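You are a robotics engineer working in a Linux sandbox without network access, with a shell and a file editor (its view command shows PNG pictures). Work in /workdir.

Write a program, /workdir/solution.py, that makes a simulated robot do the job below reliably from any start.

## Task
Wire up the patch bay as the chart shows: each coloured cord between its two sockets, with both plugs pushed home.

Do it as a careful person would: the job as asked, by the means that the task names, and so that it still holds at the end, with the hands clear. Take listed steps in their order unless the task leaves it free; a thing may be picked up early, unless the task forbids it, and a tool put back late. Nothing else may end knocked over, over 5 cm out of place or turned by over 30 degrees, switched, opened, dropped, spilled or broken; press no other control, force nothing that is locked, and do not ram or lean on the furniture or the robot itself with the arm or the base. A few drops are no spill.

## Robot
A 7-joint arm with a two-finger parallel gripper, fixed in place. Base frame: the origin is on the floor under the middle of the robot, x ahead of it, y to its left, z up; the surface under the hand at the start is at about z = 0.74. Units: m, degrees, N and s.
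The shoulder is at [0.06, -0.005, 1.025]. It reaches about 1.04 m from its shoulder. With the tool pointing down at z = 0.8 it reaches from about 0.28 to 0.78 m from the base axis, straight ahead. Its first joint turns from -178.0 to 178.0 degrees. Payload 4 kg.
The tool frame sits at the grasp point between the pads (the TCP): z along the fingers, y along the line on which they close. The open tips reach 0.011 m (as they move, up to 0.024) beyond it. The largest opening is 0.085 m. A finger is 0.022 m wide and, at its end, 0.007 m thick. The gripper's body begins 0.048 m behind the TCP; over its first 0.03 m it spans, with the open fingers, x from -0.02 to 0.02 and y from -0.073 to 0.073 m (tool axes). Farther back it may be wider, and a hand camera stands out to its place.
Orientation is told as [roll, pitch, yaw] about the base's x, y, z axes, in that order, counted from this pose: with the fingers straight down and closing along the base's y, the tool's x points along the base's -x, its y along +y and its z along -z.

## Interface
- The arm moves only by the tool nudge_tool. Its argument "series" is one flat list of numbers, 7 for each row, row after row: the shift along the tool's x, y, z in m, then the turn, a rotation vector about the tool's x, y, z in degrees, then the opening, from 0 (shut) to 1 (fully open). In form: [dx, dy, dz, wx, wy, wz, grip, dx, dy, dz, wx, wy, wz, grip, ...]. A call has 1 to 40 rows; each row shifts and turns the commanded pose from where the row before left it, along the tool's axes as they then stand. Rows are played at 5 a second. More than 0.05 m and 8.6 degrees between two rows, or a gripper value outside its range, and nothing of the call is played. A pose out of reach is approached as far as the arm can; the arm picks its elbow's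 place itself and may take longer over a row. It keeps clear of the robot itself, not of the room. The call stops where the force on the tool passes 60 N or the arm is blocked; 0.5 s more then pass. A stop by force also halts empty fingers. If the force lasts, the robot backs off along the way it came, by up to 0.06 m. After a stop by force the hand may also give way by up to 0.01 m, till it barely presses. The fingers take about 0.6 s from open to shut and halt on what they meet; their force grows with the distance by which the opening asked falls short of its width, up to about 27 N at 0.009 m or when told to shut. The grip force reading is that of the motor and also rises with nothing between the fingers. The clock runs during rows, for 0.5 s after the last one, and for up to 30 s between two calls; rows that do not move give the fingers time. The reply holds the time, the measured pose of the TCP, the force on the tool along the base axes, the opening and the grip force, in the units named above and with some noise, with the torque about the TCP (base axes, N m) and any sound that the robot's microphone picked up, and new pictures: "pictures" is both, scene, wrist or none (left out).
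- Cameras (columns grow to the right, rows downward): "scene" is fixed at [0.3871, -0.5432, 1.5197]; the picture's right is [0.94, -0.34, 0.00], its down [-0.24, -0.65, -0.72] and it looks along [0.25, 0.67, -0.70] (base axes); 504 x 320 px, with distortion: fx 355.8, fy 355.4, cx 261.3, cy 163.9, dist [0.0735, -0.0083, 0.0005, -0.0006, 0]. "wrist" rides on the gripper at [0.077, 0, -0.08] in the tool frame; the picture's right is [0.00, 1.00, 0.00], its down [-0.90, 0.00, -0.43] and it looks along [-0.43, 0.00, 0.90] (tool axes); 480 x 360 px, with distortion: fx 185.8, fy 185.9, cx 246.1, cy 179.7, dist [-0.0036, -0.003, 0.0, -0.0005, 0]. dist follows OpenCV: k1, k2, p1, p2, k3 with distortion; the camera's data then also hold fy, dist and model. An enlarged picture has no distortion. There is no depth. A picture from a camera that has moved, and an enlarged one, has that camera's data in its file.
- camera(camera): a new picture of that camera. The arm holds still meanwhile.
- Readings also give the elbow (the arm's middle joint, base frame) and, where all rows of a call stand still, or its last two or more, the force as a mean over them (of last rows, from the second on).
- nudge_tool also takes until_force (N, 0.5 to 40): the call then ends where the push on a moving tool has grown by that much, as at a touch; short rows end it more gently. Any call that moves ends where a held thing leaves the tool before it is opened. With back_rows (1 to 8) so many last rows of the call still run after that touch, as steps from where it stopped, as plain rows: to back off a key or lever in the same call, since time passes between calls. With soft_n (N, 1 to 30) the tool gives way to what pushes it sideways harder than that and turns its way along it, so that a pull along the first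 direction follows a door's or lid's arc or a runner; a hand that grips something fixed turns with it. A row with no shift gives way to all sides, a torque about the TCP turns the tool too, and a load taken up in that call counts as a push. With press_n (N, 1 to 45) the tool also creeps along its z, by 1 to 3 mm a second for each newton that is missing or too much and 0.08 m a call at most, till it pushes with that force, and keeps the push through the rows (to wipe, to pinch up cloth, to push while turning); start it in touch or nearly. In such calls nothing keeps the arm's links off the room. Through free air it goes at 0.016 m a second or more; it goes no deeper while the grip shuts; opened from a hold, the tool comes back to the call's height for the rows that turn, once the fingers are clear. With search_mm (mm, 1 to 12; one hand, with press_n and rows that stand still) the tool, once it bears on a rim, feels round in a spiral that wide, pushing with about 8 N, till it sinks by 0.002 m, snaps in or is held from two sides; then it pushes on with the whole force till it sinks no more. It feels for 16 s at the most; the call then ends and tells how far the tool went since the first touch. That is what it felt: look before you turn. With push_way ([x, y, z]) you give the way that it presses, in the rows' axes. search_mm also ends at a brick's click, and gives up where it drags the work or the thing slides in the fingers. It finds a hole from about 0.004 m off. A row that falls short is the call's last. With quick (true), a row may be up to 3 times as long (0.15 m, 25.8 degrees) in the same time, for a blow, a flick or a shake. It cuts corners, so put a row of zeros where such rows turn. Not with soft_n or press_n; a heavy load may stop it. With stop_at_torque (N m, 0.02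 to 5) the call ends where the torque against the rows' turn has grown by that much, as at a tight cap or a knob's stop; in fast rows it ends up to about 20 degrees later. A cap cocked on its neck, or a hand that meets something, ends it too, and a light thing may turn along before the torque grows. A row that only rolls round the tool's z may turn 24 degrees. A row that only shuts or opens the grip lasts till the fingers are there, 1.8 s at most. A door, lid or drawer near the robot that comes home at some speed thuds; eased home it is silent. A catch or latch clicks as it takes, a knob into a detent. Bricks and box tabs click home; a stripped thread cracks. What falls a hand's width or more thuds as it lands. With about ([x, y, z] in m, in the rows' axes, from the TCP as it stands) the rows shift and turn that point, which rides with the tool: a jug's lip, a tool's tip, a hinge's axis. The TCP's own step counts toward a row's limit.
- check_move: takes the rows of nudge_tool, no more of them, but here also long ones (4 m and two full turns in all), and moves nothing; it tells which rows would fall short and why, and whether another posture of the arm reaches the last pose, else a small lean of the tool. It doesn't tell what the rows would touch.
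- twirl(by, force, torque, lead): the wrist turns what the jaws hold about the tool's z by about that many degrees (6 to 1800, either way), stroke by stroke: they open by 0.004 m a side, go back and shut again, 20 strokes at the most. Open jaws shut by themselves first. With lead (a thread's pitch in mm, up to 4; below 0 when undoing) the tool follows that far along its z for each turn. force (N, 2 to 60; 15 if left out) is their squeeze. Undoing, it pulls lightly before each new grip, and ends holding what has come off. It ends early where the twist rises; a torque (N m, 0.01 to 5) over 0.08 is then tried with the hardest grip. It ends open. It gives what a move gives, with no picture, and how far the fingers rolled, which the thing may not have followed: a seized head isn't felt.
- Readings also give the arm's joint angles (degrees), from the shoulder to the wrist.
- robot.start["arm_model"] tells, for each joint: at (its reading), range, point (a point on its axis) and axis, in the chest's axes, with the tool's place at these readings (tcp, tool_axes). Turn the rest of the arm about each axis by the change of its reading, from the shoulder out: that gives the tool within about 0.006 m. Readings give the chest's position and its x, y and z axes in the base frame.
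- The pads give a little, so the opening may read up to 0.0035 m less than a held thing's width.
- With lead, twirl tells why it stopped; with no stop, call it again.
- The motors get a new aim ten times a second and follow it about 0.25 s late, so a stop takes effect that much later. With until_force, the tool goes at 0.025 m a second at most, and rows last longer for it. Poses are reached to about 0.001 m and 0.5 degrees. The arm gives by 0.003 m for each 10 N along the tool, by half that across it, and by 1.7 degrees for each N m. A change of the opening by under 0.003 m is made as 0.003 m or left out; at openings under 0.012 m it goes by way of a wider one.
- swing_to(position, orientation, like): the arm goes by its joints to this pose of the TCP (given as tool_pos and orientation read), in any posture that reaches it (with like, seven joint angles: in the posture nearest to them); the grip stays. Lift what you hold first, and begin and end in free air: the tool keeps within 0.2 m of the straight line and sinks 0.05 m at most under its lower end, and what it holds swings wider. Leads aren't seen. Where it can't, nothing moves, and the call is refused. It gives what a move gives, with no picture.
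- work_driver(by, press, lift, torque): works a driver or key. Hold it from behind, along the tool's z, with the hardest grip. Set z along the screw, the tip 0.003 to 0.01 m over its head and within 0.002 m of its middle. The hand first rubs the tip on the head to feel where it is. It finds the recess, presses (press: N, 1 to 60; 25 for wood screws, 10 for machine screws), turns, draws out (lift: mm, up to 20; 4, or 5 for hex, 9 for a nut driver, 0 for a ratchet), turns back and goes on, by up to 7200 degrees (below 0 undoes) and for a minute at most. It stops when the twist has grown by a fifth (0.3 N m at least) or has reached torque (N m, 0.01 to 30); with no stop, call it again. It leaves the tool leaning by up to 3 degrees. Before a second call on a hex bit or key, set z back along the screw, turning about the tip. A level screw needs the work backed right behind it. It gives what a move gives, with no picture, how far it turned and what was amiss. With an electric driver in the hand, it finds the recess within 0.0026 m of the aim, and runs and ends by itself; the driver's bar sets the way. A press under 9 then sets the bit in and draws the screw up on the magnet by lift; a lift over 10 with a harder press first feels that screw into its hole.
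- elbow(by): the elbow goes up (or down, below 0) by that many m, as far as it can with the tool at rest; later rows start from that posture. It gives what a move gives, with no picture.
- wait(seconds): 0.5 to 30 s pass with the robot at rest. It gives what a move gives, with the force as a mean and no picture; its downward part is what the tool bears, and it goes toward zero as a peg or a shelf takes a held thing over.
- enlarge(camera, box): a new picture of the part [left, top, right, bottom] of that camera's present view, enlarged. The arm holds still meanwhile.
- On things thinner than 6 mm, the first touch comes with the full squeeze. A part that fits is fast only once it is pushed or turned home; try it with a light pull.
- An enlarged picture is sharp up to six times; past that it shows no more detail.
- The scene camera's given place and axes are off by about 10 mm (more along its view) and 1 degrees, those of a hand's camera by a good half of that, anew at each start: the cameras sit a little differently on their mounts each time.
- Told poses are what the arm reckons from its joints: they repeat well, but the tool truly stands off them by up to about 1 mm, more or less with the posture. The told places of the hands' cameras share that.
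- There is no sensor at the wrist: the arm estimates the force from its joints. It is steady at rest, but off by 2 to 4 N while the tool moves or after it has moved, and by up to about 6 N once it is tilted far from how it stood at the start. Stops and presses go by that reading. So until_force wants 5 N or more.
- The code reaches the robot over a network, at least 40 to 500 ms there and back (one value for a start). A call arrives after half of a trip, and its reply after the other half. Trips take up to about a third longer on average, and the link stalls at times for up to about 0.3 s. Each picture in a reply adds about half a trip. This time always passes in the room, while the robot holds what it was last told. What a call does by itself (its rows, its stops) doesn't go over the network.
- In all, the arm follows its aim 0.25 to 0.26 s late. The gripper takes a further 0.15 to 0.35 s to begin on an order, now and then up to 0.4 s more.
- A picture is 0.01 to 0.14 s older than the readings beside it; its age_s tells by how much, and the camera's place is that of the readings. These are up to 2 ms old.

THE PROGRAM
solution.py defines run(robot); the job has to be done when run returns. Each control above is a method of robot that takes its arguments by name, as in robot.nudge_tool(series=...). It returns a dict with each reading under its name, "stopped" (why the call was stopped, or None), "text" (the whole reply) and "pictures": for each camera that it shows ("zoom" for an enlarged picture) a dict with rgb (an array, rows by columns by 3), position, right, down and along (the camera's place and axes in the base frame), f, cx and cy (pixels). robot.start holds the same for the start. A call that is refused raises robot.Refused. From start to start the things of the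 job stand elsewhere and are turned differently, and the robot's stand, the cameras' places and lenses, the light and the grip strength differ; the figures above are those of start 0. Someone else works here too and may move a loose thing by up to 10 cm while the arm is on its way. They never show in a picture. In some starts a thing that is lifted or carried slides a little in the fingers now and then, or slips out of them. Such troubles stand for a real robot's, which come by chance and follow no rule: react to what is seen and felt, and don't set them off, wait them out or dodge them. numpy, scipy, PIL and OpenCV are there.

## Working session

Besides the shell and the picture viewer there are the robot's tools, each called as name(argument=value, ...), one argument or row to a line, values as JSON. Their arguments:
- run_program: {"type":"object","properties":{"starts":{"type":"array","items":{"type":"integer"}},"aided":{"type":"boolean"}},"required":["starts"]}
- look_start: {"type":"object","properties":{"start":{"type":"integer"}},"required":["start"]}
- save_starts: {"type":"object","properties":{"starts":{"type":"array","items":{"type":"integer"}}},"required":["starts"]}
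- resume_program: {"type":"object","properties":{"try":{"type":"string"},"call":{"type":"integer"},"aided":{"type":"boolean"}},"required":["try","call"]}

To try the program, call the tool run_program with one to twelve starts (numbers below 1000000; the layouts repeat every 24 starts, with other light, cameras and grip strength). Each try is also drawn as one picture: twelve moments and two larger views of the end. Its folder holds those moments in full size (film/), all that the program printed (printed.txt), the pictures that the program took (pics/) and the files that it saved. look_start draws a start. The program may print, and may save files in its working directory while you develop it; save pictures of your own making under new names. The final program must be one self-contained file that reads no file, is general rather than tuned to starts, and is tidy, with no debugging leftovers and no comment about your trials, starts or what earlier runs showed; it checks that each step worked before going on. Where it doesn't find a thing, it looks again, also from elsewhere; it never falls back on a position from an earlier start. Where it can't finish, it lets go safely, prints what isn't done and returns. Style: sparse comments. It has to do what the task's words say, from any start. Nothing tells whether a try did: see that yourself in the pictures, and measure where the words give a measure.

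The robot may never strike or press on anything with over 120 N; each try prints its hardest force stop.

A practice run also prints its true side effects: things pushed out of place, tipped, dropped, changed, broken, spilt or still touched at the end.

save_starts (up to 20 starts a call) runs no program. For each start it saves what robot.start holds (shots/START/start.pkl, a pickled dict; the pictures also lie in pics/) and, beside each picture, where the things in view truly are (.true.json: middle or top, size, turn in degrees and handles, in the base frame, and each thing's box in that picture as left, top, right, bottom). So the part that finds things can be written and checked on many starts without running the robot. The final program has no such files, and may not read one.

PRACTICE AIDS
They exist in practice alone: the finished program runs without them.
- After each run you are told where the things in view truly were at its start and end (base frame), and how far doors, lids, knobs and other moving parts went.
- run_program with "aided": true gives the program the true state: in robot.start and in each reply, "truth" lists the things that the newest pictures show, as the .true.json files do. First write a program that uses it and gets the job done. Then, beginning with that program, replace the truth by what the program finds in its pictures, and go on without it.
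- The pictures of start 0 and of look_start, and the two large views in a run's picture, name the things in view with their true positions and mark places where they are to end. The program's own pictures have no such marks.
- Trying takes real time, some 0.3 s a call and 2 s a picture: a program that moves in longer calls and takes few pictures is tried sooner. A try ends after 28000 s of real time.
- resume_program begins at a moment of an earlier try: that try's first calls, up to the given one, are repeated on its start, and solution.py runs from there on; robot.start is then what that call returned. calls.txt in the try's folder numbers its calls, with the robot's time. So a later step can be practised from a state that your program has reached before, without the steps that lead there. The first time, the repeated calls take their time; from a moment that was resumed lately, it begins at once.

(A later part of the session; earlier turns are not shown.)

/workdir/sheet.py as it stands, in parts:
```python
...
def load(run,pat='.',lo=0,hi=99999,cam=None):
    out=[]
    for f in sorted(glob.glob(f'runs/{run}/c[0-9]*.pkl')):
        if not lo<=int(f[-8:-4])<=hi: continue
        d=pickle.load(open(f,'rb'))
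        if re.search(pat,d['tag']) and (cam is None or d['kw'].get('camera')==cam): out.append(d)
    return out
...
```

run_program(
  starts=[72,73,74,75,76,77,78,79,80,81,82,83],
)

```text
start 72: the program ran to its end; ended at 1651 s after 757 calls; force stops 2, the hardest at 77 N; side effects: none; picture: runs/029_start72/film.png
truly, at the start (base frame, m): orange patch cord middle [0.539, -0.129, 0.752]; orange jack plug middle [0.522, -0.011, 0.756], turned -179.0 degrees; orange jack plug middle [0.556, -0.011, 0.756], turned -180.0 degrees; green patch cord middle [0.539, 0.589, 0.752]; green jack plug middle [0.522, 0.471, 0.756], turned 0.0 degrees; green jack plug middle [0.556, 0.471, 0.756], turned -1.0 degrees; red patch cord middle [0.613, 0.589, 0.752]; red jack plug middle [0.596, 0.471, 0.756], turned -1.0 degrees; red jack plug middle [0.63, 0.471, 0.756], turned -180.0 degrees; white patch cord middle [0.687, 0.589, 0.752]; white jack plug middle [0.67, 0.471, 0.756], turned 0.0 degrees; white jack plug middle [0.704, 0.471, 0.756], turned -1.0 degrees; purple patch cord middle [0.761, 0.589, 0.752]; purple jack plug middle [0.744, 0.471, 0.756], turned -1.0 degrees; purple jack plug middle [0.778, 0.471, 0.756], turned -180.0 degrees; blue patch cord middle [0.613, -0.129, 0.752]
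truly, at the end (base frame, m): orange patch cord middle [0.624, 0.27, 0.851]; orange jack plug middle [0.601, 0.178, 0.792], turned 112.0 degrees; orange jack plug middle [0.551, 0.331, 0.792], turned -65.0 degrees; green patch cord middle [0.554, 0.28, 0.826]; green jack plug middle [0.549, 0.217, 0.792], turned -69.0 degrees; green jack plug middle [0.603, 0.292, 0.793], turned -121.0 degrees; red patch cord middle [0.55, 0.351, 0.816]; red jack plug middle [0.551, 0.293, 0.792], turned -72.0 degrees; red jack plug middle [0.604, 0.368, 0.792], turned -163.0 degrees; white patch cord middle [0.546, 0.207, 0.828]; white jack plug middle [0.601, 0.216, 0.792], turned -150.0 degrees; white jack plug middle [0.55, 0.255, 0.793], turned 67.0 degrees; purple patch cord middle [0.552, 0.148, 0.818]; purple jack plug middle [0.547, 0.103, 0.792], turned -71.0 degrees; purple jack plug middle [0.6, 0.14, 0.793], turned 152.0 degrees; blue patch cord middle [0.552, 0.323, 0.815]
white cord: the plug slipped out of the fingers
All cords are wired.

start 73: the program ran to its end; ended at 1554 s after 704 calls; force stops 0; side effects: none; picture: runs/029_start73/film.png
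truly, at the start (base frame, m): orange patch cord middle [0.539, -0.129, 0.752]; orange jack plug middle [0.522, -0.011, 0.756], turned -179.0 degrees; orange jack plug middle [0.556, -0.011, 0.756], turned -180.0 degrees; green patch cord middle [0.539, 0.589, 0.752]; green jack plug middle [0.522, 0.471, 0.756], turned 0.0 degrees; green jack plug middle [0.556, 0.471, 0.756], turned -1.0 degrees; red patch cord middle [0.613, 0.589, 0.752]; red jack plug middle [0.596, 0.471, 0.756], turned -1.0 degrees; red jack plug middle [0.63, 0.471, 0.756], turned -180.0 degrees; white patch cord middle [0.687, 0.589, 0.752]; white jack plug middle [0.67, 0.471, 0.756], turned 0.0 degrees; white jack plug middle [0.704, 0.471, 0.756], turned -1.0 degrees; purple patch cord middle [0.761, 0.589, 0.752]; purple jack plug middle [0.744, 0.471, 0.756], turned -1.0 degrees; purple jack plug middle [0.778, 0.471, 0.756], turned -180.0 degrees; blue patch cord middle [0.613, -0.129, 0.752]
truly, at the end (base frame, m): orange patch cord middle [0.611, 0.257, 0.83]; orange jack plug middle [0.597, 0.165, 0.792], turned 115.0 degrees; orange jack plug middle [0.543, 0.316, 0.793], turned -57.0 degrees; green patch cord middle [0.52, 0.253, 0.817]; green jack plug middle [0.545, 0.202, 0.792], turned -72.0 degrees; green jack plug middle [0.595, 0.279, 0.792], turned 5.0 degrees; red patch cord middle [0.561, 0.327, 0.815]; red jack plug middle [0.543, 0.278, 0.792], turned -85.0 degrees; red jack plug middle [0.594, 0.355, 0.792], turned -175.0 degrees; white patch cord middle [0.545, 0.191, 0.826]; white jack plug middle [0.597, 0.203, 0.792], turned -148.0 degrees; white jack plug middle [0.544, 0.24, 0.793], turned 84.0 degrees; purple patch cord middle [0.53, 0.134, 0.828];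 purple jack plug middle [0.547, 0.088, 0.792], turned -79.0 degrees; purple jack plug middle [0.598, 0.127, 0.792], turned 155.0 degrees; blue patch cord middle [0.563, 0.304, 0.812]
All cords are wired.

start 74: the program ran to its end; ended at 1644 s after 643 calls; force stops 0; side effects: none; picture: runs/029_start74/film.png
truly, at the start (base frame, m): orange patch cord middle [0.539, -0.229, 0.752]; orange jack plug middle [0.522, -0.111, 0.756], turned -179.0 degrees; orange jack plug middle [0.556, -0.111, 0.756], turned -180.0 degrees; green patch cord middle [0.528, 0.488, 0.752]; green jack plug middle [0.526, 0.369, 0.756], turned 7.0 degrees; green jack plug middle [0.56, 0.373, 0.756], turned 6.0 degrees; red patch cord middle [0.601, 0.498, 0.752]; red jack plug middle [0.599, 0.378, 0.756], turned 7.0 degrees; red jack plug middle [0.633, 0.383, 0.756], turned -173.0 degrees; white patch cord middle [0.675, 0.507, 0.752]; white jack plug middle [0.673, 0.388, 0.756], turned 7.0 degrees; white jack plug middle [0.706, 0.392, 0.756], turned 6.0 degrees; purple patch cord middle [0.748, 0.516, 0.752]; purple jack plug middle [0.746, 0.397, 0.756], turned 7.0 degrees; purple jack plug middle [0.78, 0.401, 0.756], turned -173.0 degrees; blue patch cord middle [0.613, -0.229, 0.752]
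truly, at the end (base frame, m): orange patch cord middle [0.644, 0.154, 0.838]; orange jack plug middle [0.622, 0.066, 0.792], turned 141.0 degrees; orange jack plug middle [0.578, 0.22, 0.792], turned -81.0 degrees; green patch cord middle [0.641, 0.129, 0.809]; green jack plug middle [0.628, 0.18, 0.792], turned 18.0 degrees; green jack plug middle [0.572, 0.106, 0.792], turned -117.0 degrees; red patch cord middle [0.568, 0.235, 0.818]; red jack plug middle [0.576, 0.182, 0.792], turned -70.0 degrees; red jack plug middle [0.632, 0.255, 0.792], turned 176.0 degrees; white patch cord middle [0.573, 0.093, 0.824]; white jack plug middle [0.624, 0.104, 0.792], turned -156.0 degrees; white jack plug middle [0.574, 0.144, 0.792], turned 97.0 degrees; purple patch cord middle [0.552, 0.04, 0.827]; purple jack plug middle [0.566, -0.008, 0.792], turned -72.0 degrees; purple jack plug middle [0.62, 0.028, 0.792], turned 153.0 degrees; blue patch cord middle [0.648, 0.261, 0.806]
All cords are wired.

start 75: the program ran to its end; ended at 1439 s after 619 calls; force stops 0; side effects: none; picture: runs/029_start75/film.png
truly, at the start (base frame, m): orange patch cord middle [0.539, -0.329, 0.752]; orange jack plug middle [0.522, -0.211, 0.756], turned -179.0 degrees; orange jack plug middle [0.556, -0.211, 0.756], turned -180.0 degrees; green patch cord middle [0.539, 0.389, 0.752]; green jack plug middle [0.522, 0.271, 0.756], turned 0.0 degrees; green jack plug middle [0.556, 0.271, 0.756], turned -1.0 degrees; red patch cord middle [0.613, 0.389, 0.752]; red jack plug middle [0.596, 0.271, 0.756], turned -1.0 degrees; red jack plug middle [0.63, 0.271, 0.756], turned -180.0 degrees; white patch cord middle [0.687, 0.389, 0.752]; white jack plug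 middle [0.67, 0.271, 0.756], turned 0.0 degrees; white jack plug middle [0.704, 0.271, 0.756], turned -1.0 degrees; purple patch cord middle [0.761, 0.389, 0.752]; purple jack plug middle [0.744, 0.271, 0.756], turned -1.0 degrees; purple jack plug middle [0.778, 0.271, 0.756], turned -180.0 degrees; blue patch cord middle [0.613, -0.329, 0.752]
truly, at the end (base frame, m): orange patch cord middle [0.622, 0.061, 0.849]; orange jack plug middle [0.605, -0.03, 0.792], turned 102.0 degrees; orange jack plug middle [0.546, 0.119, 0.792], turned -75.0 degrees; green patch cord middle [0.537, 0.072, 0.822]; green jack plug middle [0.551, 0.005, 0.792], turned -78.0 degrees; green jack plug middle [0.6, 0.083, 0.792], turned 159.0 degrees; red patch cord middle [0.532, 0.128, 0.815]; red jack plug middle [0.596, 0.159, 0.792], turned -13.0 degrees; red jack plug middle [0.548, 0.081, 0.792], turned 116.0 degrees; white patch cord middle [0.551, -0.009, 0.826]; white jack plug middle [0.603, 0.007, 0.792], turned -148.0 degrees; white jack plug middle [0.55, 0.043, 0.792], turned 70.0 degrees; purple patch cord middle [0.561, -0.051, 0.832]; purple jack plug middle [0.557, -0.109, 0.792], turned -78.0 degrees; purple jack plug middle [0.607, -0.068, 0.792], turned 159.0 degrees; blue patch cord middle [0.61, 0.172, 0.814]
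All cords are wired.

start 76: the program ran to its end; ended at 1669 s after 705 calls; force stops 0; side effects: none; picture: runs/029_start76/film.png
truly, at the start (base frame, m): orange patch cord middle [0.589, -0.329, 0.752]; orange jack plug middle [0.572, -0.211, 0.756], turned -179.0 degrees; orange jack plug middle [0.606, -0.211, 0.756], turned -180.0 degrees; green patch cord middle [0.589, 0.389, 0.752]; green jack plug middle [0.572, 0.271, 0.756], turned 0.0 degrees; green jack plug middle [0.606, 0.271, 0.756], turned -1.0 degrees; red patch cord middle [0.663, 0.389, 0.752]; red jack plug middle [0.646, 0.271, 0.756], turned -1.0 degrees; red jack plug middle [0.68, 0.271, 0.756], turned -180.0 degrees; white patch cord middle [0.737, 0.389, 0.752]; white jack plug middle [0.72, 0.271, 0.756], turned 0.0 degrees; white jack plug middle [0.754, 0.271, 0.756], turned -1.0 degrees; purple patch cord middle [0.811, 0.389, 0.752]; purple jack plug middle [0.794, 0.271, 0.756], turned -1.0 degrees; purple jack plug middle [0.828, 0.271, 0.756], turned -180.0 degrees; blue patch cord middle [0.663, -0.329, 0.752]
truly, at the end (base frame, m): orange patch cord middle [0.559, 0.035, 0.847]; orange jack plug middle [0.582, 0.127, 0.792], turned -113.0 degrees; orange jack plug middle [0.633, -0.025, 0.792], turned 12.0 degrees; green patch cord middle [0.584, 0.074, 0.822]; green jack plug middle [0.581, 0.014, 0.792], turned -85.0 degrees; green jack plug middle [0.634, 0.089, 0.792], turned 157.0 degrees; red patch cord middle [0.652, 0.1, 0.821]; red jack plug middle [0.635, 0.165, 0.792], turned 97.0 degrees; red jack plug middle [0.582, 0.089, 0.792], turned -127.0 degrees; white patch cord middle [0.582, 0.0, 0.823]; white jack plug middle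 [0.633, 0.013, 0.792], turned -149.0 degrees; white jack plug middle [0.581, 0.052, 0.792], turned 108.0 degrees; purple patch cord middle [0.583, -0.054, 0.826]; purple jack plug middle [0.58, -0.101, 0.792], turned -83.0 degrees; purple jack plug middle [0.632, -0.063, 0.792], turned 155.0 degrees; blue patch cord middle [0.586, 0.121, 0.809]
purple cord: the way was blocked
All cords are wired.

start 77: the program ran to its end; ended at 1607 s after 627 calls; force stops 0; side effects: none; picture: runs/029_start77/film.png
truly, at the start (base frame, m): orange patch cord middle [0.537, -0.276, 0.752]; orange jack plug middle [0.523, -0.158, 0.756], turned 179.0 degrees; orange jack plug middle [0.557, -0.159, 0.756], turned 179.0 degrees; green patch cord middle [0.539, 0.439, 0.752]; green jack plug middle [0.522, 0.321, 0.756], turned 0.0 degrees; green jack plug middle [0.556, 0.321, 0.756], turned -1.0 degrees; red patch cord middle [0.613, 0.439, 0.752]; red jack plug middle [0.596, 0.321, 0.756], turned -1.0 degrees; red jack plug middle [0.63, 0.321, 0.756], turned -180.0 degrees; white patch cord middle [0.687, 0.439, 0.752]; white jack plug middle [0.67, 0.321, 0.756], turned 0.0 degrees; white jack plug middle [0.704, 0.321, 0.756], turned -1.0 degrees; purple patch cord middle [0.761, 0.439, 0.752]; purple jack plug middle [0.744, 0.321, 0.756], turned -1.0 degrees; purple jack plug middle [0.778, 0.321, 0.756], turned -180.0 degrees; blue patch cord middle [0.611, -0.278, 0.752]
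truly, at the end (base frame, m): orange patch cord middle [0.544, 0.09, 0.835]; orange jack plug middle [0.564, 0.177, 0.792], turned -116.0 degrees; orange jack plug middle [0.606, 0.022, 0.792], turned 7.0 degrees; green patch cord middle [0.627, 0.081, 0.807]; green jack plug middle [0.613, 0.136, 0.792], turned 108.0 degrees; green jack plug middle [0.557, 0.063, 0.792], turned -132.0 degrees; red patch cord middle [0.632, 0.149, 0.812]; red jack plug middle [0.618, 0.211, 0.792], turned 92.0 degrees; red jack plug middle [0.561, 0.139, 0.792], turned -131.0 degrees; white patch cord middle [0.555, 0.051, 0.823]; white jack plug middle [0.608, 0.06, 0.792], turned -156.0 degrees; white jack plug middle [0.559, 0.101, 0.792], turned 64.0 degrees; purple patch cord middle [0.559, 0.007, 0.829]; purple jack plug middle [0.549, -0.051, 0.792], turned -87.0 degrees; purple jack plug middle [0.603, -0.016, 0.792], turned 152.0 degrees; blue patch cord middle [0.636, 0.219, 0.813]
purple cord: the plug slipped out of the fingers
All cords are wired.

start 78: the program ran to its end; ended at 1527 s after 726 calls; force stops 0; side effects: none; picture: runs/029_start78/film.png
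truly, at the start (base frame, m): orange patch cord middle [0.539, -0.229, 0.752]; orange jack plug middle [0.522, -0.111, 0.756], turned -179.0 degrees; orange jack plug middle [0.556, -0.111, 0.756], turned -180.0 degrees; green patch cord middle [0.533, 0.498, 0.752]; green jack plug middle [0.525, 0.379, 0.756], turned 4.0 degrees; green jack plug middle [0.559, 0.382, 0.756], turned 4.0 degrees; red patch cord middle [0.606, 0.504, 0.752]; red jack plug middle [0.599, 0.385, 0.756], turned 4.0 degrees; red jack plug middle [0.632, 0.387, 0.756], turned -175.0 degrees; white patch cord middle [0.68, 0.509, 0.752]; white jack plug middle [0.672, 0.391, 0.756], turned 4.0 degrees; white jack plug middle [0.706, 0.393, 0.756], turned 4.0 degrees; purple patch cord middle [0.754, 0.515, 0.752]; purple jack plug middle [0.746, 0.396, 0.756], turned 4.0 degrees; purple jack plug middle [0.78, 0.399, 0.756], turned -175.0 degrees; blue patch cord middle [0.613, -0.229, 0.752]
truly, at the end (base frame, m): orange patch cord middle [0.528, 0.145, 0.839]; orange jack plug middle [0.55, 0.232, 0.792], turned -115.0 degrees; orange jack plug middle [0.59, 0.077, 0.792], turned 7.0 degrees; green patch cord middle [0.613, 0.139, 0.806]; green jack plug middle [0.599, 0.19, 0.792], turned 64.0 degrees; green jack plug middle [0.541, 0.118, 0.792], turned -138.0 degrees; red patch cord middle [0.531, 0.249, 0.819]; red jack plug middle [0.547, 0.194, 0.792], turned -73.0 degrees; red jack plug middle [0.604, 0.266, 0.792], turned 161.0 degrees; white patch cord middle [0.54, 0.106, 0.824]; white jack plug middle [0.593, 0.114, 0.792], turned -156.0 degrees; white jack plug middle [0.544, 0.156, 0.792], turned 67.0 degrees; purple patch cord middle [0.543, 0.058, 0.825]; purple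 jack plug middle [0.533, 0.005, 0.792], turned -87.0 degrees; purple jack plug middle [0.587, 0.039, 0.792], turned 152.0 degrees; blue patch cord middle [0.602, 0.246, 0.82]
red cord: the plug slipped out of the fingers
All cords are wired.

start 79: the program ran to its end; ended at 1481 s after 614 calls; force stops 0; side effects: none; picture: runs/029_start79/film.png
truly, at the start (base frame, m): orange patch cord middle [0.539, -0.229, 0.752]; orange jack plug middle [0.522, -0.111, 0.756], turned -179.0 degrees; orange jack plug middle [0.556, -0.111, 0.756], turned -180.0 degrees; green patch cord middle [0.539, 0.49, 0.752]; green jack plug middle [0.526, 0.372, 0.756], turned 2.0 degrees; green jack plug middle [0.56, 0.373, 0.756], turned 1.0 degrees; red patch cord middle [0.613, 0.493, 0.752]; red jack plug middle [0.6, 0.374, 0.756], turned 1.0 degrees; red jack plug middle [0.633, 0.375, 0.756], turned -178.0 degrees; white patch cord middle [0.687, 0.494, 0.752]; white jack plug middle [0.674, 0.376, 0.756], turned 2.0 degrees; white jack plug middle [0.708, 0.377, 0.756], turned 1.0 degrees; purple patch cord middle [0.761, 0.497, 0.752]; purple jack plug middle [0.748, 0.379, 0.756], turned 1.0 degrees; purple jack plug middle [0.781, 0.38, 0.756], turned -178.0 degrees; blue patch cord middle [0.613, -0.229, 0.752]
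truly, at the end (base frame, m): orange patch cord middle [0.629, 0.157, 0.845]; orange jack plug middle [0.61, 0.066, 0.792], turned 101.0 degrees; orange jack plug middle [0.553, 0.215, 0.792], turned -64.0 degrees; green patch cord middle [0.561, 0.152, 0.817]; green jack plug middle [0.606, 0.18, 0.792], turned -20.0 degrees; green jack plug middle [0.557, 0.101, 0.792], turned -126.0 degrees; red patch cord middle [0.549, 0.235, 0.82]; red jack plug middle [0.554, 0.177, 0.792], turned -80.0 degrees; red jack plug middle [0.603, 0.256, 0.792], turned 171.0 degrees; white patch cord middle [0.556, 0.085, 0.832]; white jack plug middle [0.609, 0.103, 0.792], turned -149.0 degrees; white jack plug middle [0.556, 0.14, 0.793], turned 112.0 degrees; purple patch cord middle [0.55, 0.04, 0.839]; purple jack plug middle [0.562, -0.012, 0.792], turned -80.0 degrees; purple jack plug middle [0.612, 0.028, 0.792], turned 159.0 degrees; blue patch cord middle [0.551, 0.202, 0.818]
yellow cord: the plug slipped out of the fingers
All cords are wired.

start 80: the program ran to its end; ended at 1581 s after 661 calls; force stops 0; side effects: none; picture: runs/029_start80/film.png
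truly, at the start (base frame, m): orange patch cord middle [0.589, -0.229, 0.752]; orange jack plug middle [0.572, -0.111, 0.756], turned -179.0 degrees; orange jack plug middle [0.606, -0.111, 0.756], turned -180.0 degrees; green patch cord middle [0.591, 0.505, 0.752]; green jack plug middle [0.574, 0.387, 0.756], turned 0.0 degrees; green jack plug middle [0.608, 0.387, 0.756], turned -1.0 degrees; red patch cord middle [0.665, 0.505, 0.752]; red jack plug middle [0.648, 0.387, 0.756], turned -1.0 degrees; red jack plug middle [0.682, 0.387, 0.756], turned -180.0 degrees; white patch cord middle [0.739, 0.505, 0.752]; white jack plug middle [0.722, 0.387, 0.756], turned 0.0 degrees; white jack plug middle [0.756, 0.387, 0.756], turned -1.0 degrees; purple patch cord middle [0.813, 0.505, 0.752]; purple jack plug middle [0.796, 0.387, 0.756], turned -1.0 degrees; purple jack plug middle [0.83, 0.387, 0.756], turned -180.0 degrees; blue patch cord middle [0.663, -0.229, 0.752]
truly, at the end (base frame, m): orange patch cord middle [0.595, 0.134, 0.835]; orange jack plug middle [0.612, 0.223, 0.792], turned -113.0 degrees; green patch cord middle [0.678, 0.133, 0.814]; green jack plug middle [0.663, 0.183, 0.792], turned 64.0 degrees; green jack plug middle [0.609, 0.109, 0.792], turned -123.0 degrees; red patch cord middle [0.605, 0.237, 0.814]; red jack plug middle [0.611, 0.185, 0.792], turned -68.0 degrees; red jack plug middle [0.665, 0.259, 0.792], turned 179.0 degrees; white patch cord middle [0.607, 0.096, 0.823]; white jack plug middle [0.661, 0.107, 0.792], turned -155.0 degrees; white jack plug middle [0.61, 0.147, 0.792], turned 85.0 degrees; purple patch cord middle [0.615, 0.053, 0.831]; purple jack plug middle [0.605, -0.005, 0.792], turned -84.0 degrees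; blue patch cord middle [0.611, 0.213, 0.817]; blue jack plug middle [0.613, 0.261, 0.792], turned -99.0 degrees; blue jack plug middle [0.664, 0.221, 0.792], turned 30.0 degrees
pink cord: the plug slipped out of the fingers
All cords are wired.

start 81: the program ran to its end; ended at 1661 s after 655 calls; force stops 1, the hardest at 60 N; side effects: none; picture: runs/029_start81/film.png
truly, at the start (base frame, m): orange patch cord middle [0.534, -0.237, 0.752]; orange jack plug middle [0.523, -0.117, 0.756], turned 178.0 degrees; orange jack plug middle [0.557, -0.119, 0.756], turned 177.0 degrees; green patch cord middle [0.532, 0.515, 0.752]; green jack plug middle [0.523, 0.397, 0.756], turned 4.0 degrees; green jack plug middle [0.557, 0.399, 0.756], turned 3.0 degrees; red patch cord middle [0.606, 0.521, 0.752]; red jack plug middle [0.597, 0.402, 0.756], turned 3.0 degrees; red jack plug middle [0.63, 0.404, 0.756], turned -176.0 degrees; white patch cord middle [0.68, 0.525, 0.752]; white jack plug middle [0.67, 0.407, 0.756], turned 4.0 degrees; white jack plug middle [0.704, 0.409, 0.756], turned 3.0 degrees; purple patch cord middle [0.754, 0.53, 0.752]; purple jack plug middle [0.744, 0.411, 0.756], turned 3.0 degrees; purple jack plug middle [0.778, 0.414, 0.756], turned -176.0 degrees; blue patch cord middle [0.608, -0.24, 0.752]
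truly, at the end (base frame, m): orange patch cord middle [0.61, 0.167, 0.835]; orange jack plug middle [0.595, 0.077, 0.792], turned 157.0 degrees; orange jack plug middle [0.545, 0.23, 0.792], turned -79.0 degrees; green patch cord middle [0.535, 0.182, 0.82]; green jack plug middle [0.543, 0.116, 0.792], turned -84.0 degrees; green jack plug middle [0.596, 0.191, 0.792], turned 153.0 degrees; red patch cord middle [0.532, 0.244, 0.814]; red jack plug middle [0.544, 0.192, 0.792], turned -70.0 degrees; red jack plug middle [0.597, 0.267, 0.792], turned 163.0 degrees; white patch cord middle [0.542, 0.104, 0.824]; white jack plug middle [0.595, 0.115, 0.792], turned -153.0 degrees; white jack plug middle [0.544, 0.154, 0.792], turned 67.0 degrees; purple patch cord middle [0.549, 0.06, 0.831]; purple jack plug middle [0.542, 0.002, 0.792], turned -84.0 degrees; purple jack plug middle [0.594, 0.039, 0.792], turned 154.0 degrees; blue patch cord middle [0.595, 0.249, 0.82]
white cord: the plug slipped out of the fingers
All cords are wired.

start 82: the program ran to its end; ended at 1496 s after 617 calls; force stops 0; side effects: none; picture: runs/029_start82/film.png
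truly, at the start (base frame, m): orange patch cord middle [0.541, -0.128, 0.752]; orange jack plug middle [0.524, -0.01, 0.756], turned -179.0 degrees; orange jack plug middle [0.558, -0.01, 0.756], turned -180.0 degrees; green patch cord middle [0.539, 0.589, 0.752]; green jack plug middle [0.522, 0.471, 0.756], turned 0.0 degrees; green jack plug middle [0.556, 0.471, 0.756], turned -1.0 degrees; red patch cord middle [0.613, 0.589, 0.752]; red jack plug middle [0.596, 0.471, 0.756], turned -1.0 degrees; red jack plug middle [0.63, 0.471, 0.756], turned -180.0 degrees; white patch cord middle [0.687, 0.589, 0.752]; white jack plug middle [0.67, 0.471, 0.756], turned 0.0 degrees; white jack plug middle [0.704, 0.471, 0.756], turned -1.0 degrees; purple patch cord middle [0.761, 0.589, 0.752]; purple jack plug middle [0.744, 0.471, 0.756], turned -1.0 degrees; purple jack plug middle [0.778, 0.471, 0.756], turned -180.0 degrees; blue patch cord middle [0.615, -0.128, 0.752]
truly, at the end (base frame, m): orange patch cord middle [0.581, 0.27, 0.847]; orange jack plug middle [0.63, 0.176, 0.792], turned -81.0 degrees; orange jack plug middle [0.585, 0.33, 0.792], turned 10.0 degrees; green patch cord middle [0.589, 0.276, 0.822]; green jack plug middle [0.58, 0.216, 0.792], turned -85.0 degrees; green jack plug middle [0.635, 0.29, 0.792], turned -121.0 degrees; red patch cord middle [0.577, 0.335, 0.816]; red jack plug middle [0.639, 0.366, 0.792], turned 10.0 degrees; red jack plug middle [0.583, 0.292, 0.792], turned 111.0 degrees; white patch cord middle [0.578, 0.204, 0.824]; white jack plug middle [0.632, 0.214, 0.792], turned -155.0 degrees; white jack plug middle [0.581, 0.254, 0.792], turned 65.0 degrees; purple patch cord middle [0.583, 0.161, 0.828]; purple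 jack plug middle [0.575, 0.102, 0.792], turned -72.0 degrees; purple jack plug middle [0.628, 0.138, 0.793], turned 153.0 degrees; blue patch cord middle [0.585, 0.325, 0.815]
All cords are wired.

start 83: the program ran to its end; ended at 1953 s after 937 calls; force stops 2, the hardest at 64 N; side effects: none; picture: runs/029_start83/film.png
truly, at the start (base frame, m): orange patch cord middle [0.589, -0.229, 0.752]; orange jack plug middle [0.572, -0.111, 0.756], turned -179.0 degrees; orange jack plug middle [0.606, -0.111, 0.756], turned -180.0 degrees; green patch cord middle [0.586, 0.494, 0.752]; green jack plug middle [0.571, 0.376, 0.756], turned 1.0 degrees; green jack plug middle [0.605, 0.376, 0.756], turned 0.0 degrees; red patch cord middle [0.659, 0.496, 0.752]; red jack plug middle [0.645, 0.377, 0.756], turned 1.0 degrees; red jack plug middle [0.679, 0.378, 0.756], turned -179.0 degrees; white patch cord middle [0.734, 0.497, 0.752]; white jack plug middle [0.719, 0.379, 0.756], turned 1.0 degrees; white jack plug middle [0.753, 0.38, 0.756], turned 0.0 degrees; purple patch cord middle [0.807, 0.499, 0.752]; purple jack plug middle [0.793, 0.381, 0.756], turned 1.0 degrees; purple jack plug middle [0.827, 0.381, 0.756], turned -179.0 degrees; blue patch cord middle [0.663, -0.229, 0.752]
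truly, at the end (base frame, m): orange patch cord middle [0.599, 0.126, 0.837]; orange jack plug middle [0.602, 0.218, 0.792], turned -97.0 degrees; orange jack plug middle [0.659, 0.068, 0.792], turned 17.0 degrees; green patch cord middle [0.676, 0.132, 0.807]; green jack plug middle [0.656, 0.182, 0.792], turned 115.0 degrees; green jack plug middle [0.606, 0.104, 0.792], turned -130.0 degrees; red patch cord middle [0.617, 0.235, 0.813]; red jack plug middle [0.604, 0.18, 0.792], turned -83.0 degrees; red jack plug middle [0.653, 0.258, 0.792], turned -173.0 degrees; white patch cord middle [0.605, 0.091, 0.824]; white jack plug middle [0.658, 0.106, 0.792], turned -143.0 degrees; white jack plug middle [0.605, 0.142, 0.792], turned 71.0 degrees; purple patch cord middle [0.614, 0.041, 0.826]; purple jack plug middle [0.61, -0.01, 0.792], turned -82.0 degrees; purple jack plug middle [0.66, 0.03, 0.792], turned 156.0 degrees; blue patch cord middle [0.611, 0.21, 0.818]
red cord: the plug slipped out of the fingers
red cord: the fingers closed to 0.0032 m
red cord: the fingers closed to 0.0032 m
red cord: the fingers closed to 0.0032 m
red cord: the fingers closed to 0.0032 m
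purple cord: the plug slipped out of the fingers
All cords are wired.
```

```bash
cd /workdir; d=runs/029_start72; ls $d; ls $d/film; ls $d/pics | tail -12; ls $d/pics | wc -l; tail -5 $d/calls.txt | cut -c1-200; cat $d/pics/$(ls $d/pics | grep json | tail -1) | head -c 700
```

```text
calls.txt
film
film.png
pics
printed.txt
solution.py
00_0s.png
01_54s.png
02_117s.png
03_171s.png
04_248s.png
05_395s.png
06_555s.png
07_873s.png
08_1030s.png
09_1204s.png
10_1480s.png
11_1651s.png
810_wrist.json
810_wrist.png
811_zoom.json
811_zoom.png
813_wrist.json
813_wrist.png
814_zoom.json
814_zoom.png
816_wrist.json
816_wrist.png
817_zoom.json
817_zoom.png
414
752 1649.0 s camera
753 1649.2 s enlarge
754 1650.8 s nudge_tool
755 1650.9 s camera
756 1651.1 s enlarge
{"position": [0.5288, 0.3573, 1.1362], "right": [0.9972, 0.0735, -0.0033], "down": [0.0555, -0.7221, 0.6896], "along": [0.0484, -0.6879, -0.7242], "f": 1106.2, "cx": 31.6, "cy": 564.9, "age_s": 0.049}
```

View /workdir/runs/029_start72/film.png

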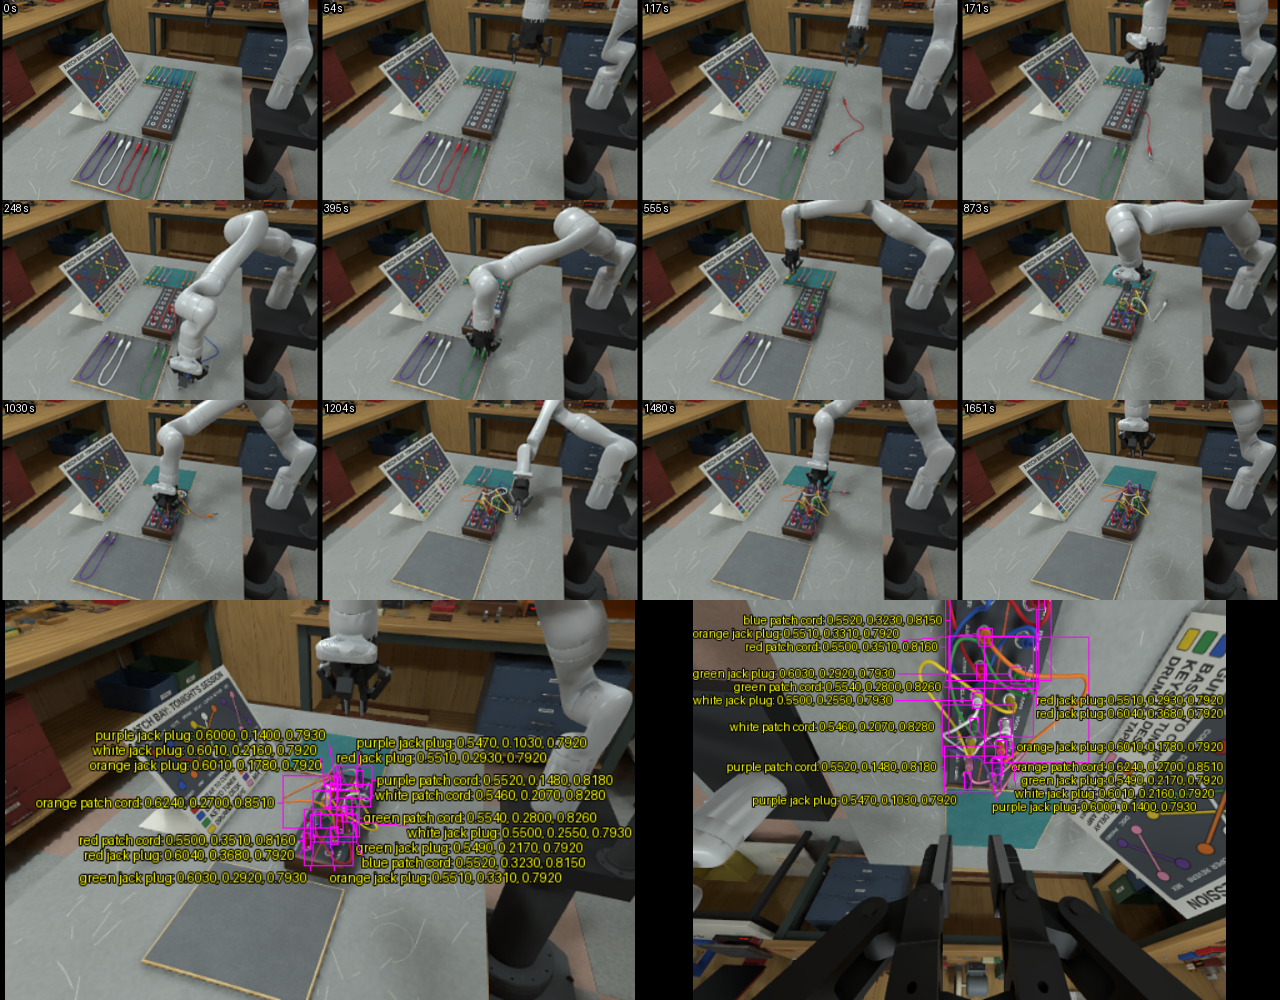

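```bash
cd /workdir; cat > t_end.py <<'E'
import sys,glob,json,cv2,numpy as np
def zooms(run):
    out=[]
    for f in sorted(glob.glob(f'runs/{run}/pics/*_zoom.json'),key=lambda f:int(f.split('/')[-1].split('_')[0])):
        out.append((f[:-5]+'.png',json.load(open(f))))
    return out
if __name__=='__main__':
    for r in sys.argv[1:]:
        z=zooms(r); print(r,[(f.split('/')[-1][:4],round(j['f'])) for f,j in z[-14:]], cv2.imread(z[-1][0]).shape)
E
python3 t_end.py 029_start72 029_start73 029_start74 029_start83; python3 - <<'E'
from t_end import *
print([(f.split('/')[-1][:4],round(j['f']),j['along']) for f,j in zooms('029_start72')[:10]])
E
```

```text
029_start72 [('753_', 594), ('763_', 714), ('765_', 713), ('768_', 604), ('772_', 507), ('776_', 507), ('778_', 500), ('792_', 523), ('795_', 523), ('800_', 519), ('803_', 1109), ('811_', 1109), ('814_', 1109), ('817_', 1106)] (358, 480, 3)
029_start73 [('612_', 492), ('623_', 269), ('624_', 706), ('626_', 705), ('629_', 578), ('639_', 711), ('641_', 706), ('644_', 593), ('649_', 500), ('652_', 500), ('654_', 500), ('667_', 515), ('670_', 515), ('676_', 515)] (358, 480, 3)
029_start74 [('647_', 536), ('650_', 539), ('653_', 536), ('666_', 531), ('669_', 531), ('674_', 531), ('680_', 1109), ('683_', 1109), ('686_', 1109), ('689_', 1105), ('694_', 1109), ('697_', 1109), ('700_', 1109), ('703_', 1108)] (358, 480, 3)
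029_start83 [('958_', 715), ('960_', 714), ('962_', 273), ('963_', 651), ('965_', 637), ('967_', 270), ('969_', 713), ('971_', 718), ('973_', 257), ('975_', 678), ('977_', 799), ('979_', 301), ('981_', 926), ('983_', 707)] (358, 480, 3)
[('006_', 360, [0.4036, -0.1449, -0.9034]), ('022_', 360, [0.0037, -0.5087, -0.8609]), ('025_', 388, [0.5095, 0.0002, -0.8604]), ('029_', 351, [-0.001, 0.5053, -0.8629]), ('031_', 207, [-0.0016, 0.5048, -0.8632]), ('038_', 370, [0.9713, -0.2083, -0.1149]), ('040_', 347, [0.9717, -0.2069, -0.1141]), ('045_', 354, [0.3035, 0.3042, -0.9029]), ('047_', 377, [0.1986, 0.6071, -0.7694]), ('050_', 772, [0.1993, 0.6073, -0.769])]
```

```bash
cd /workdir; cat > t_end.py <<'E'
import sys,glob,json,cv2,numpy as np
def zooms(run):
    out=[]
    for f in sorted(glob.glob(f'runs/{run}/pics/*_zoom.json'),key=lambda f:int(f.split('/')[-1].split('_')[0])):
        out.append((f[:-5]+'.png',json.load(open(f))))
    return out
def ends(run):
    z=zooms(run)
    chart=next(x for x in z if x[1]['along'][2]>-0.3)
    rest=list(z)
    while rest[-1][1]['f']>1050: rest.pop()
    return chart,rest[-3:]
if __name__=='__main__':
    rows=[]
    for r in sys.argv[1:]:
        chart,last=ends(r); row=[]
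        for f,j in [chart]+last:
            im=cv2.resize(cv2.imread(f),(480,360)); 
            g=np.clip(150/max(np.percentile(im,85),1),1,2); im=np.uint8(np.clip(im*g,0,255))
            cv2.putText(im,r[4:]+' '+f.split('/')[-1][:-9],(5,16),0,0.5,(0,255,255),1); row.append(im)
        rows.append(np.hstack(row))
    cv2.imwrite('v/a.png',np.vstack(rows))
E
python3 t_end.py 029_start72 029_start73 029_start74 029_start75
```

```text
(no output)
```

View /workdir/v/a.png

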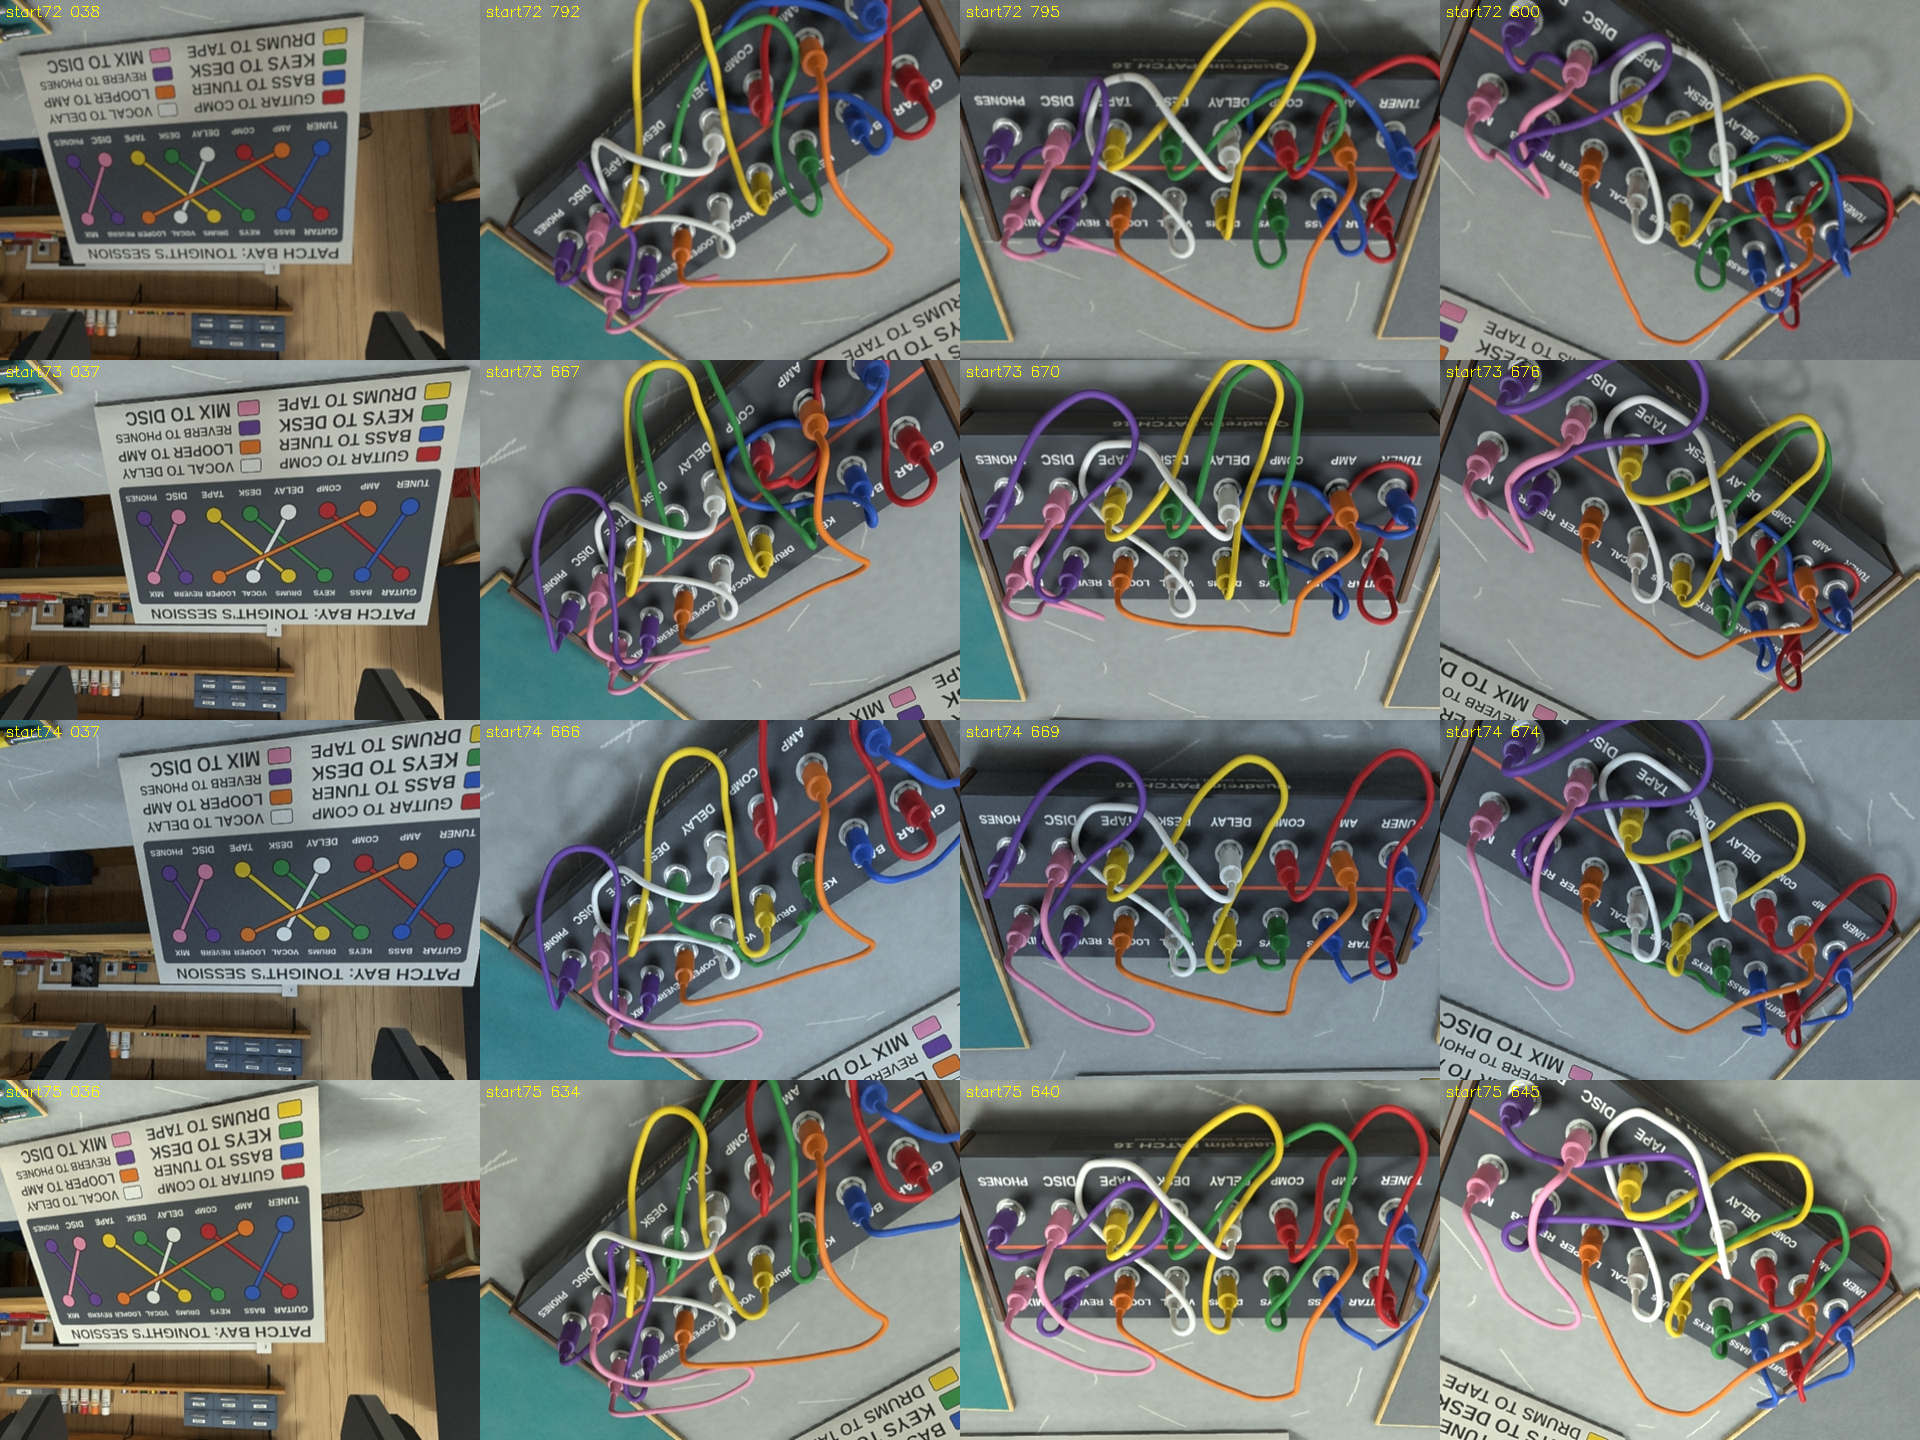

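```bash
cd /workdir; python3 t_end.py 029_start76 029_start77 029_start78 029_start79; cp v/a.png v/b.png; python3 t_end.py 029_start80 029_start81 029_start82 029_start83
```

```text
(no output)
```

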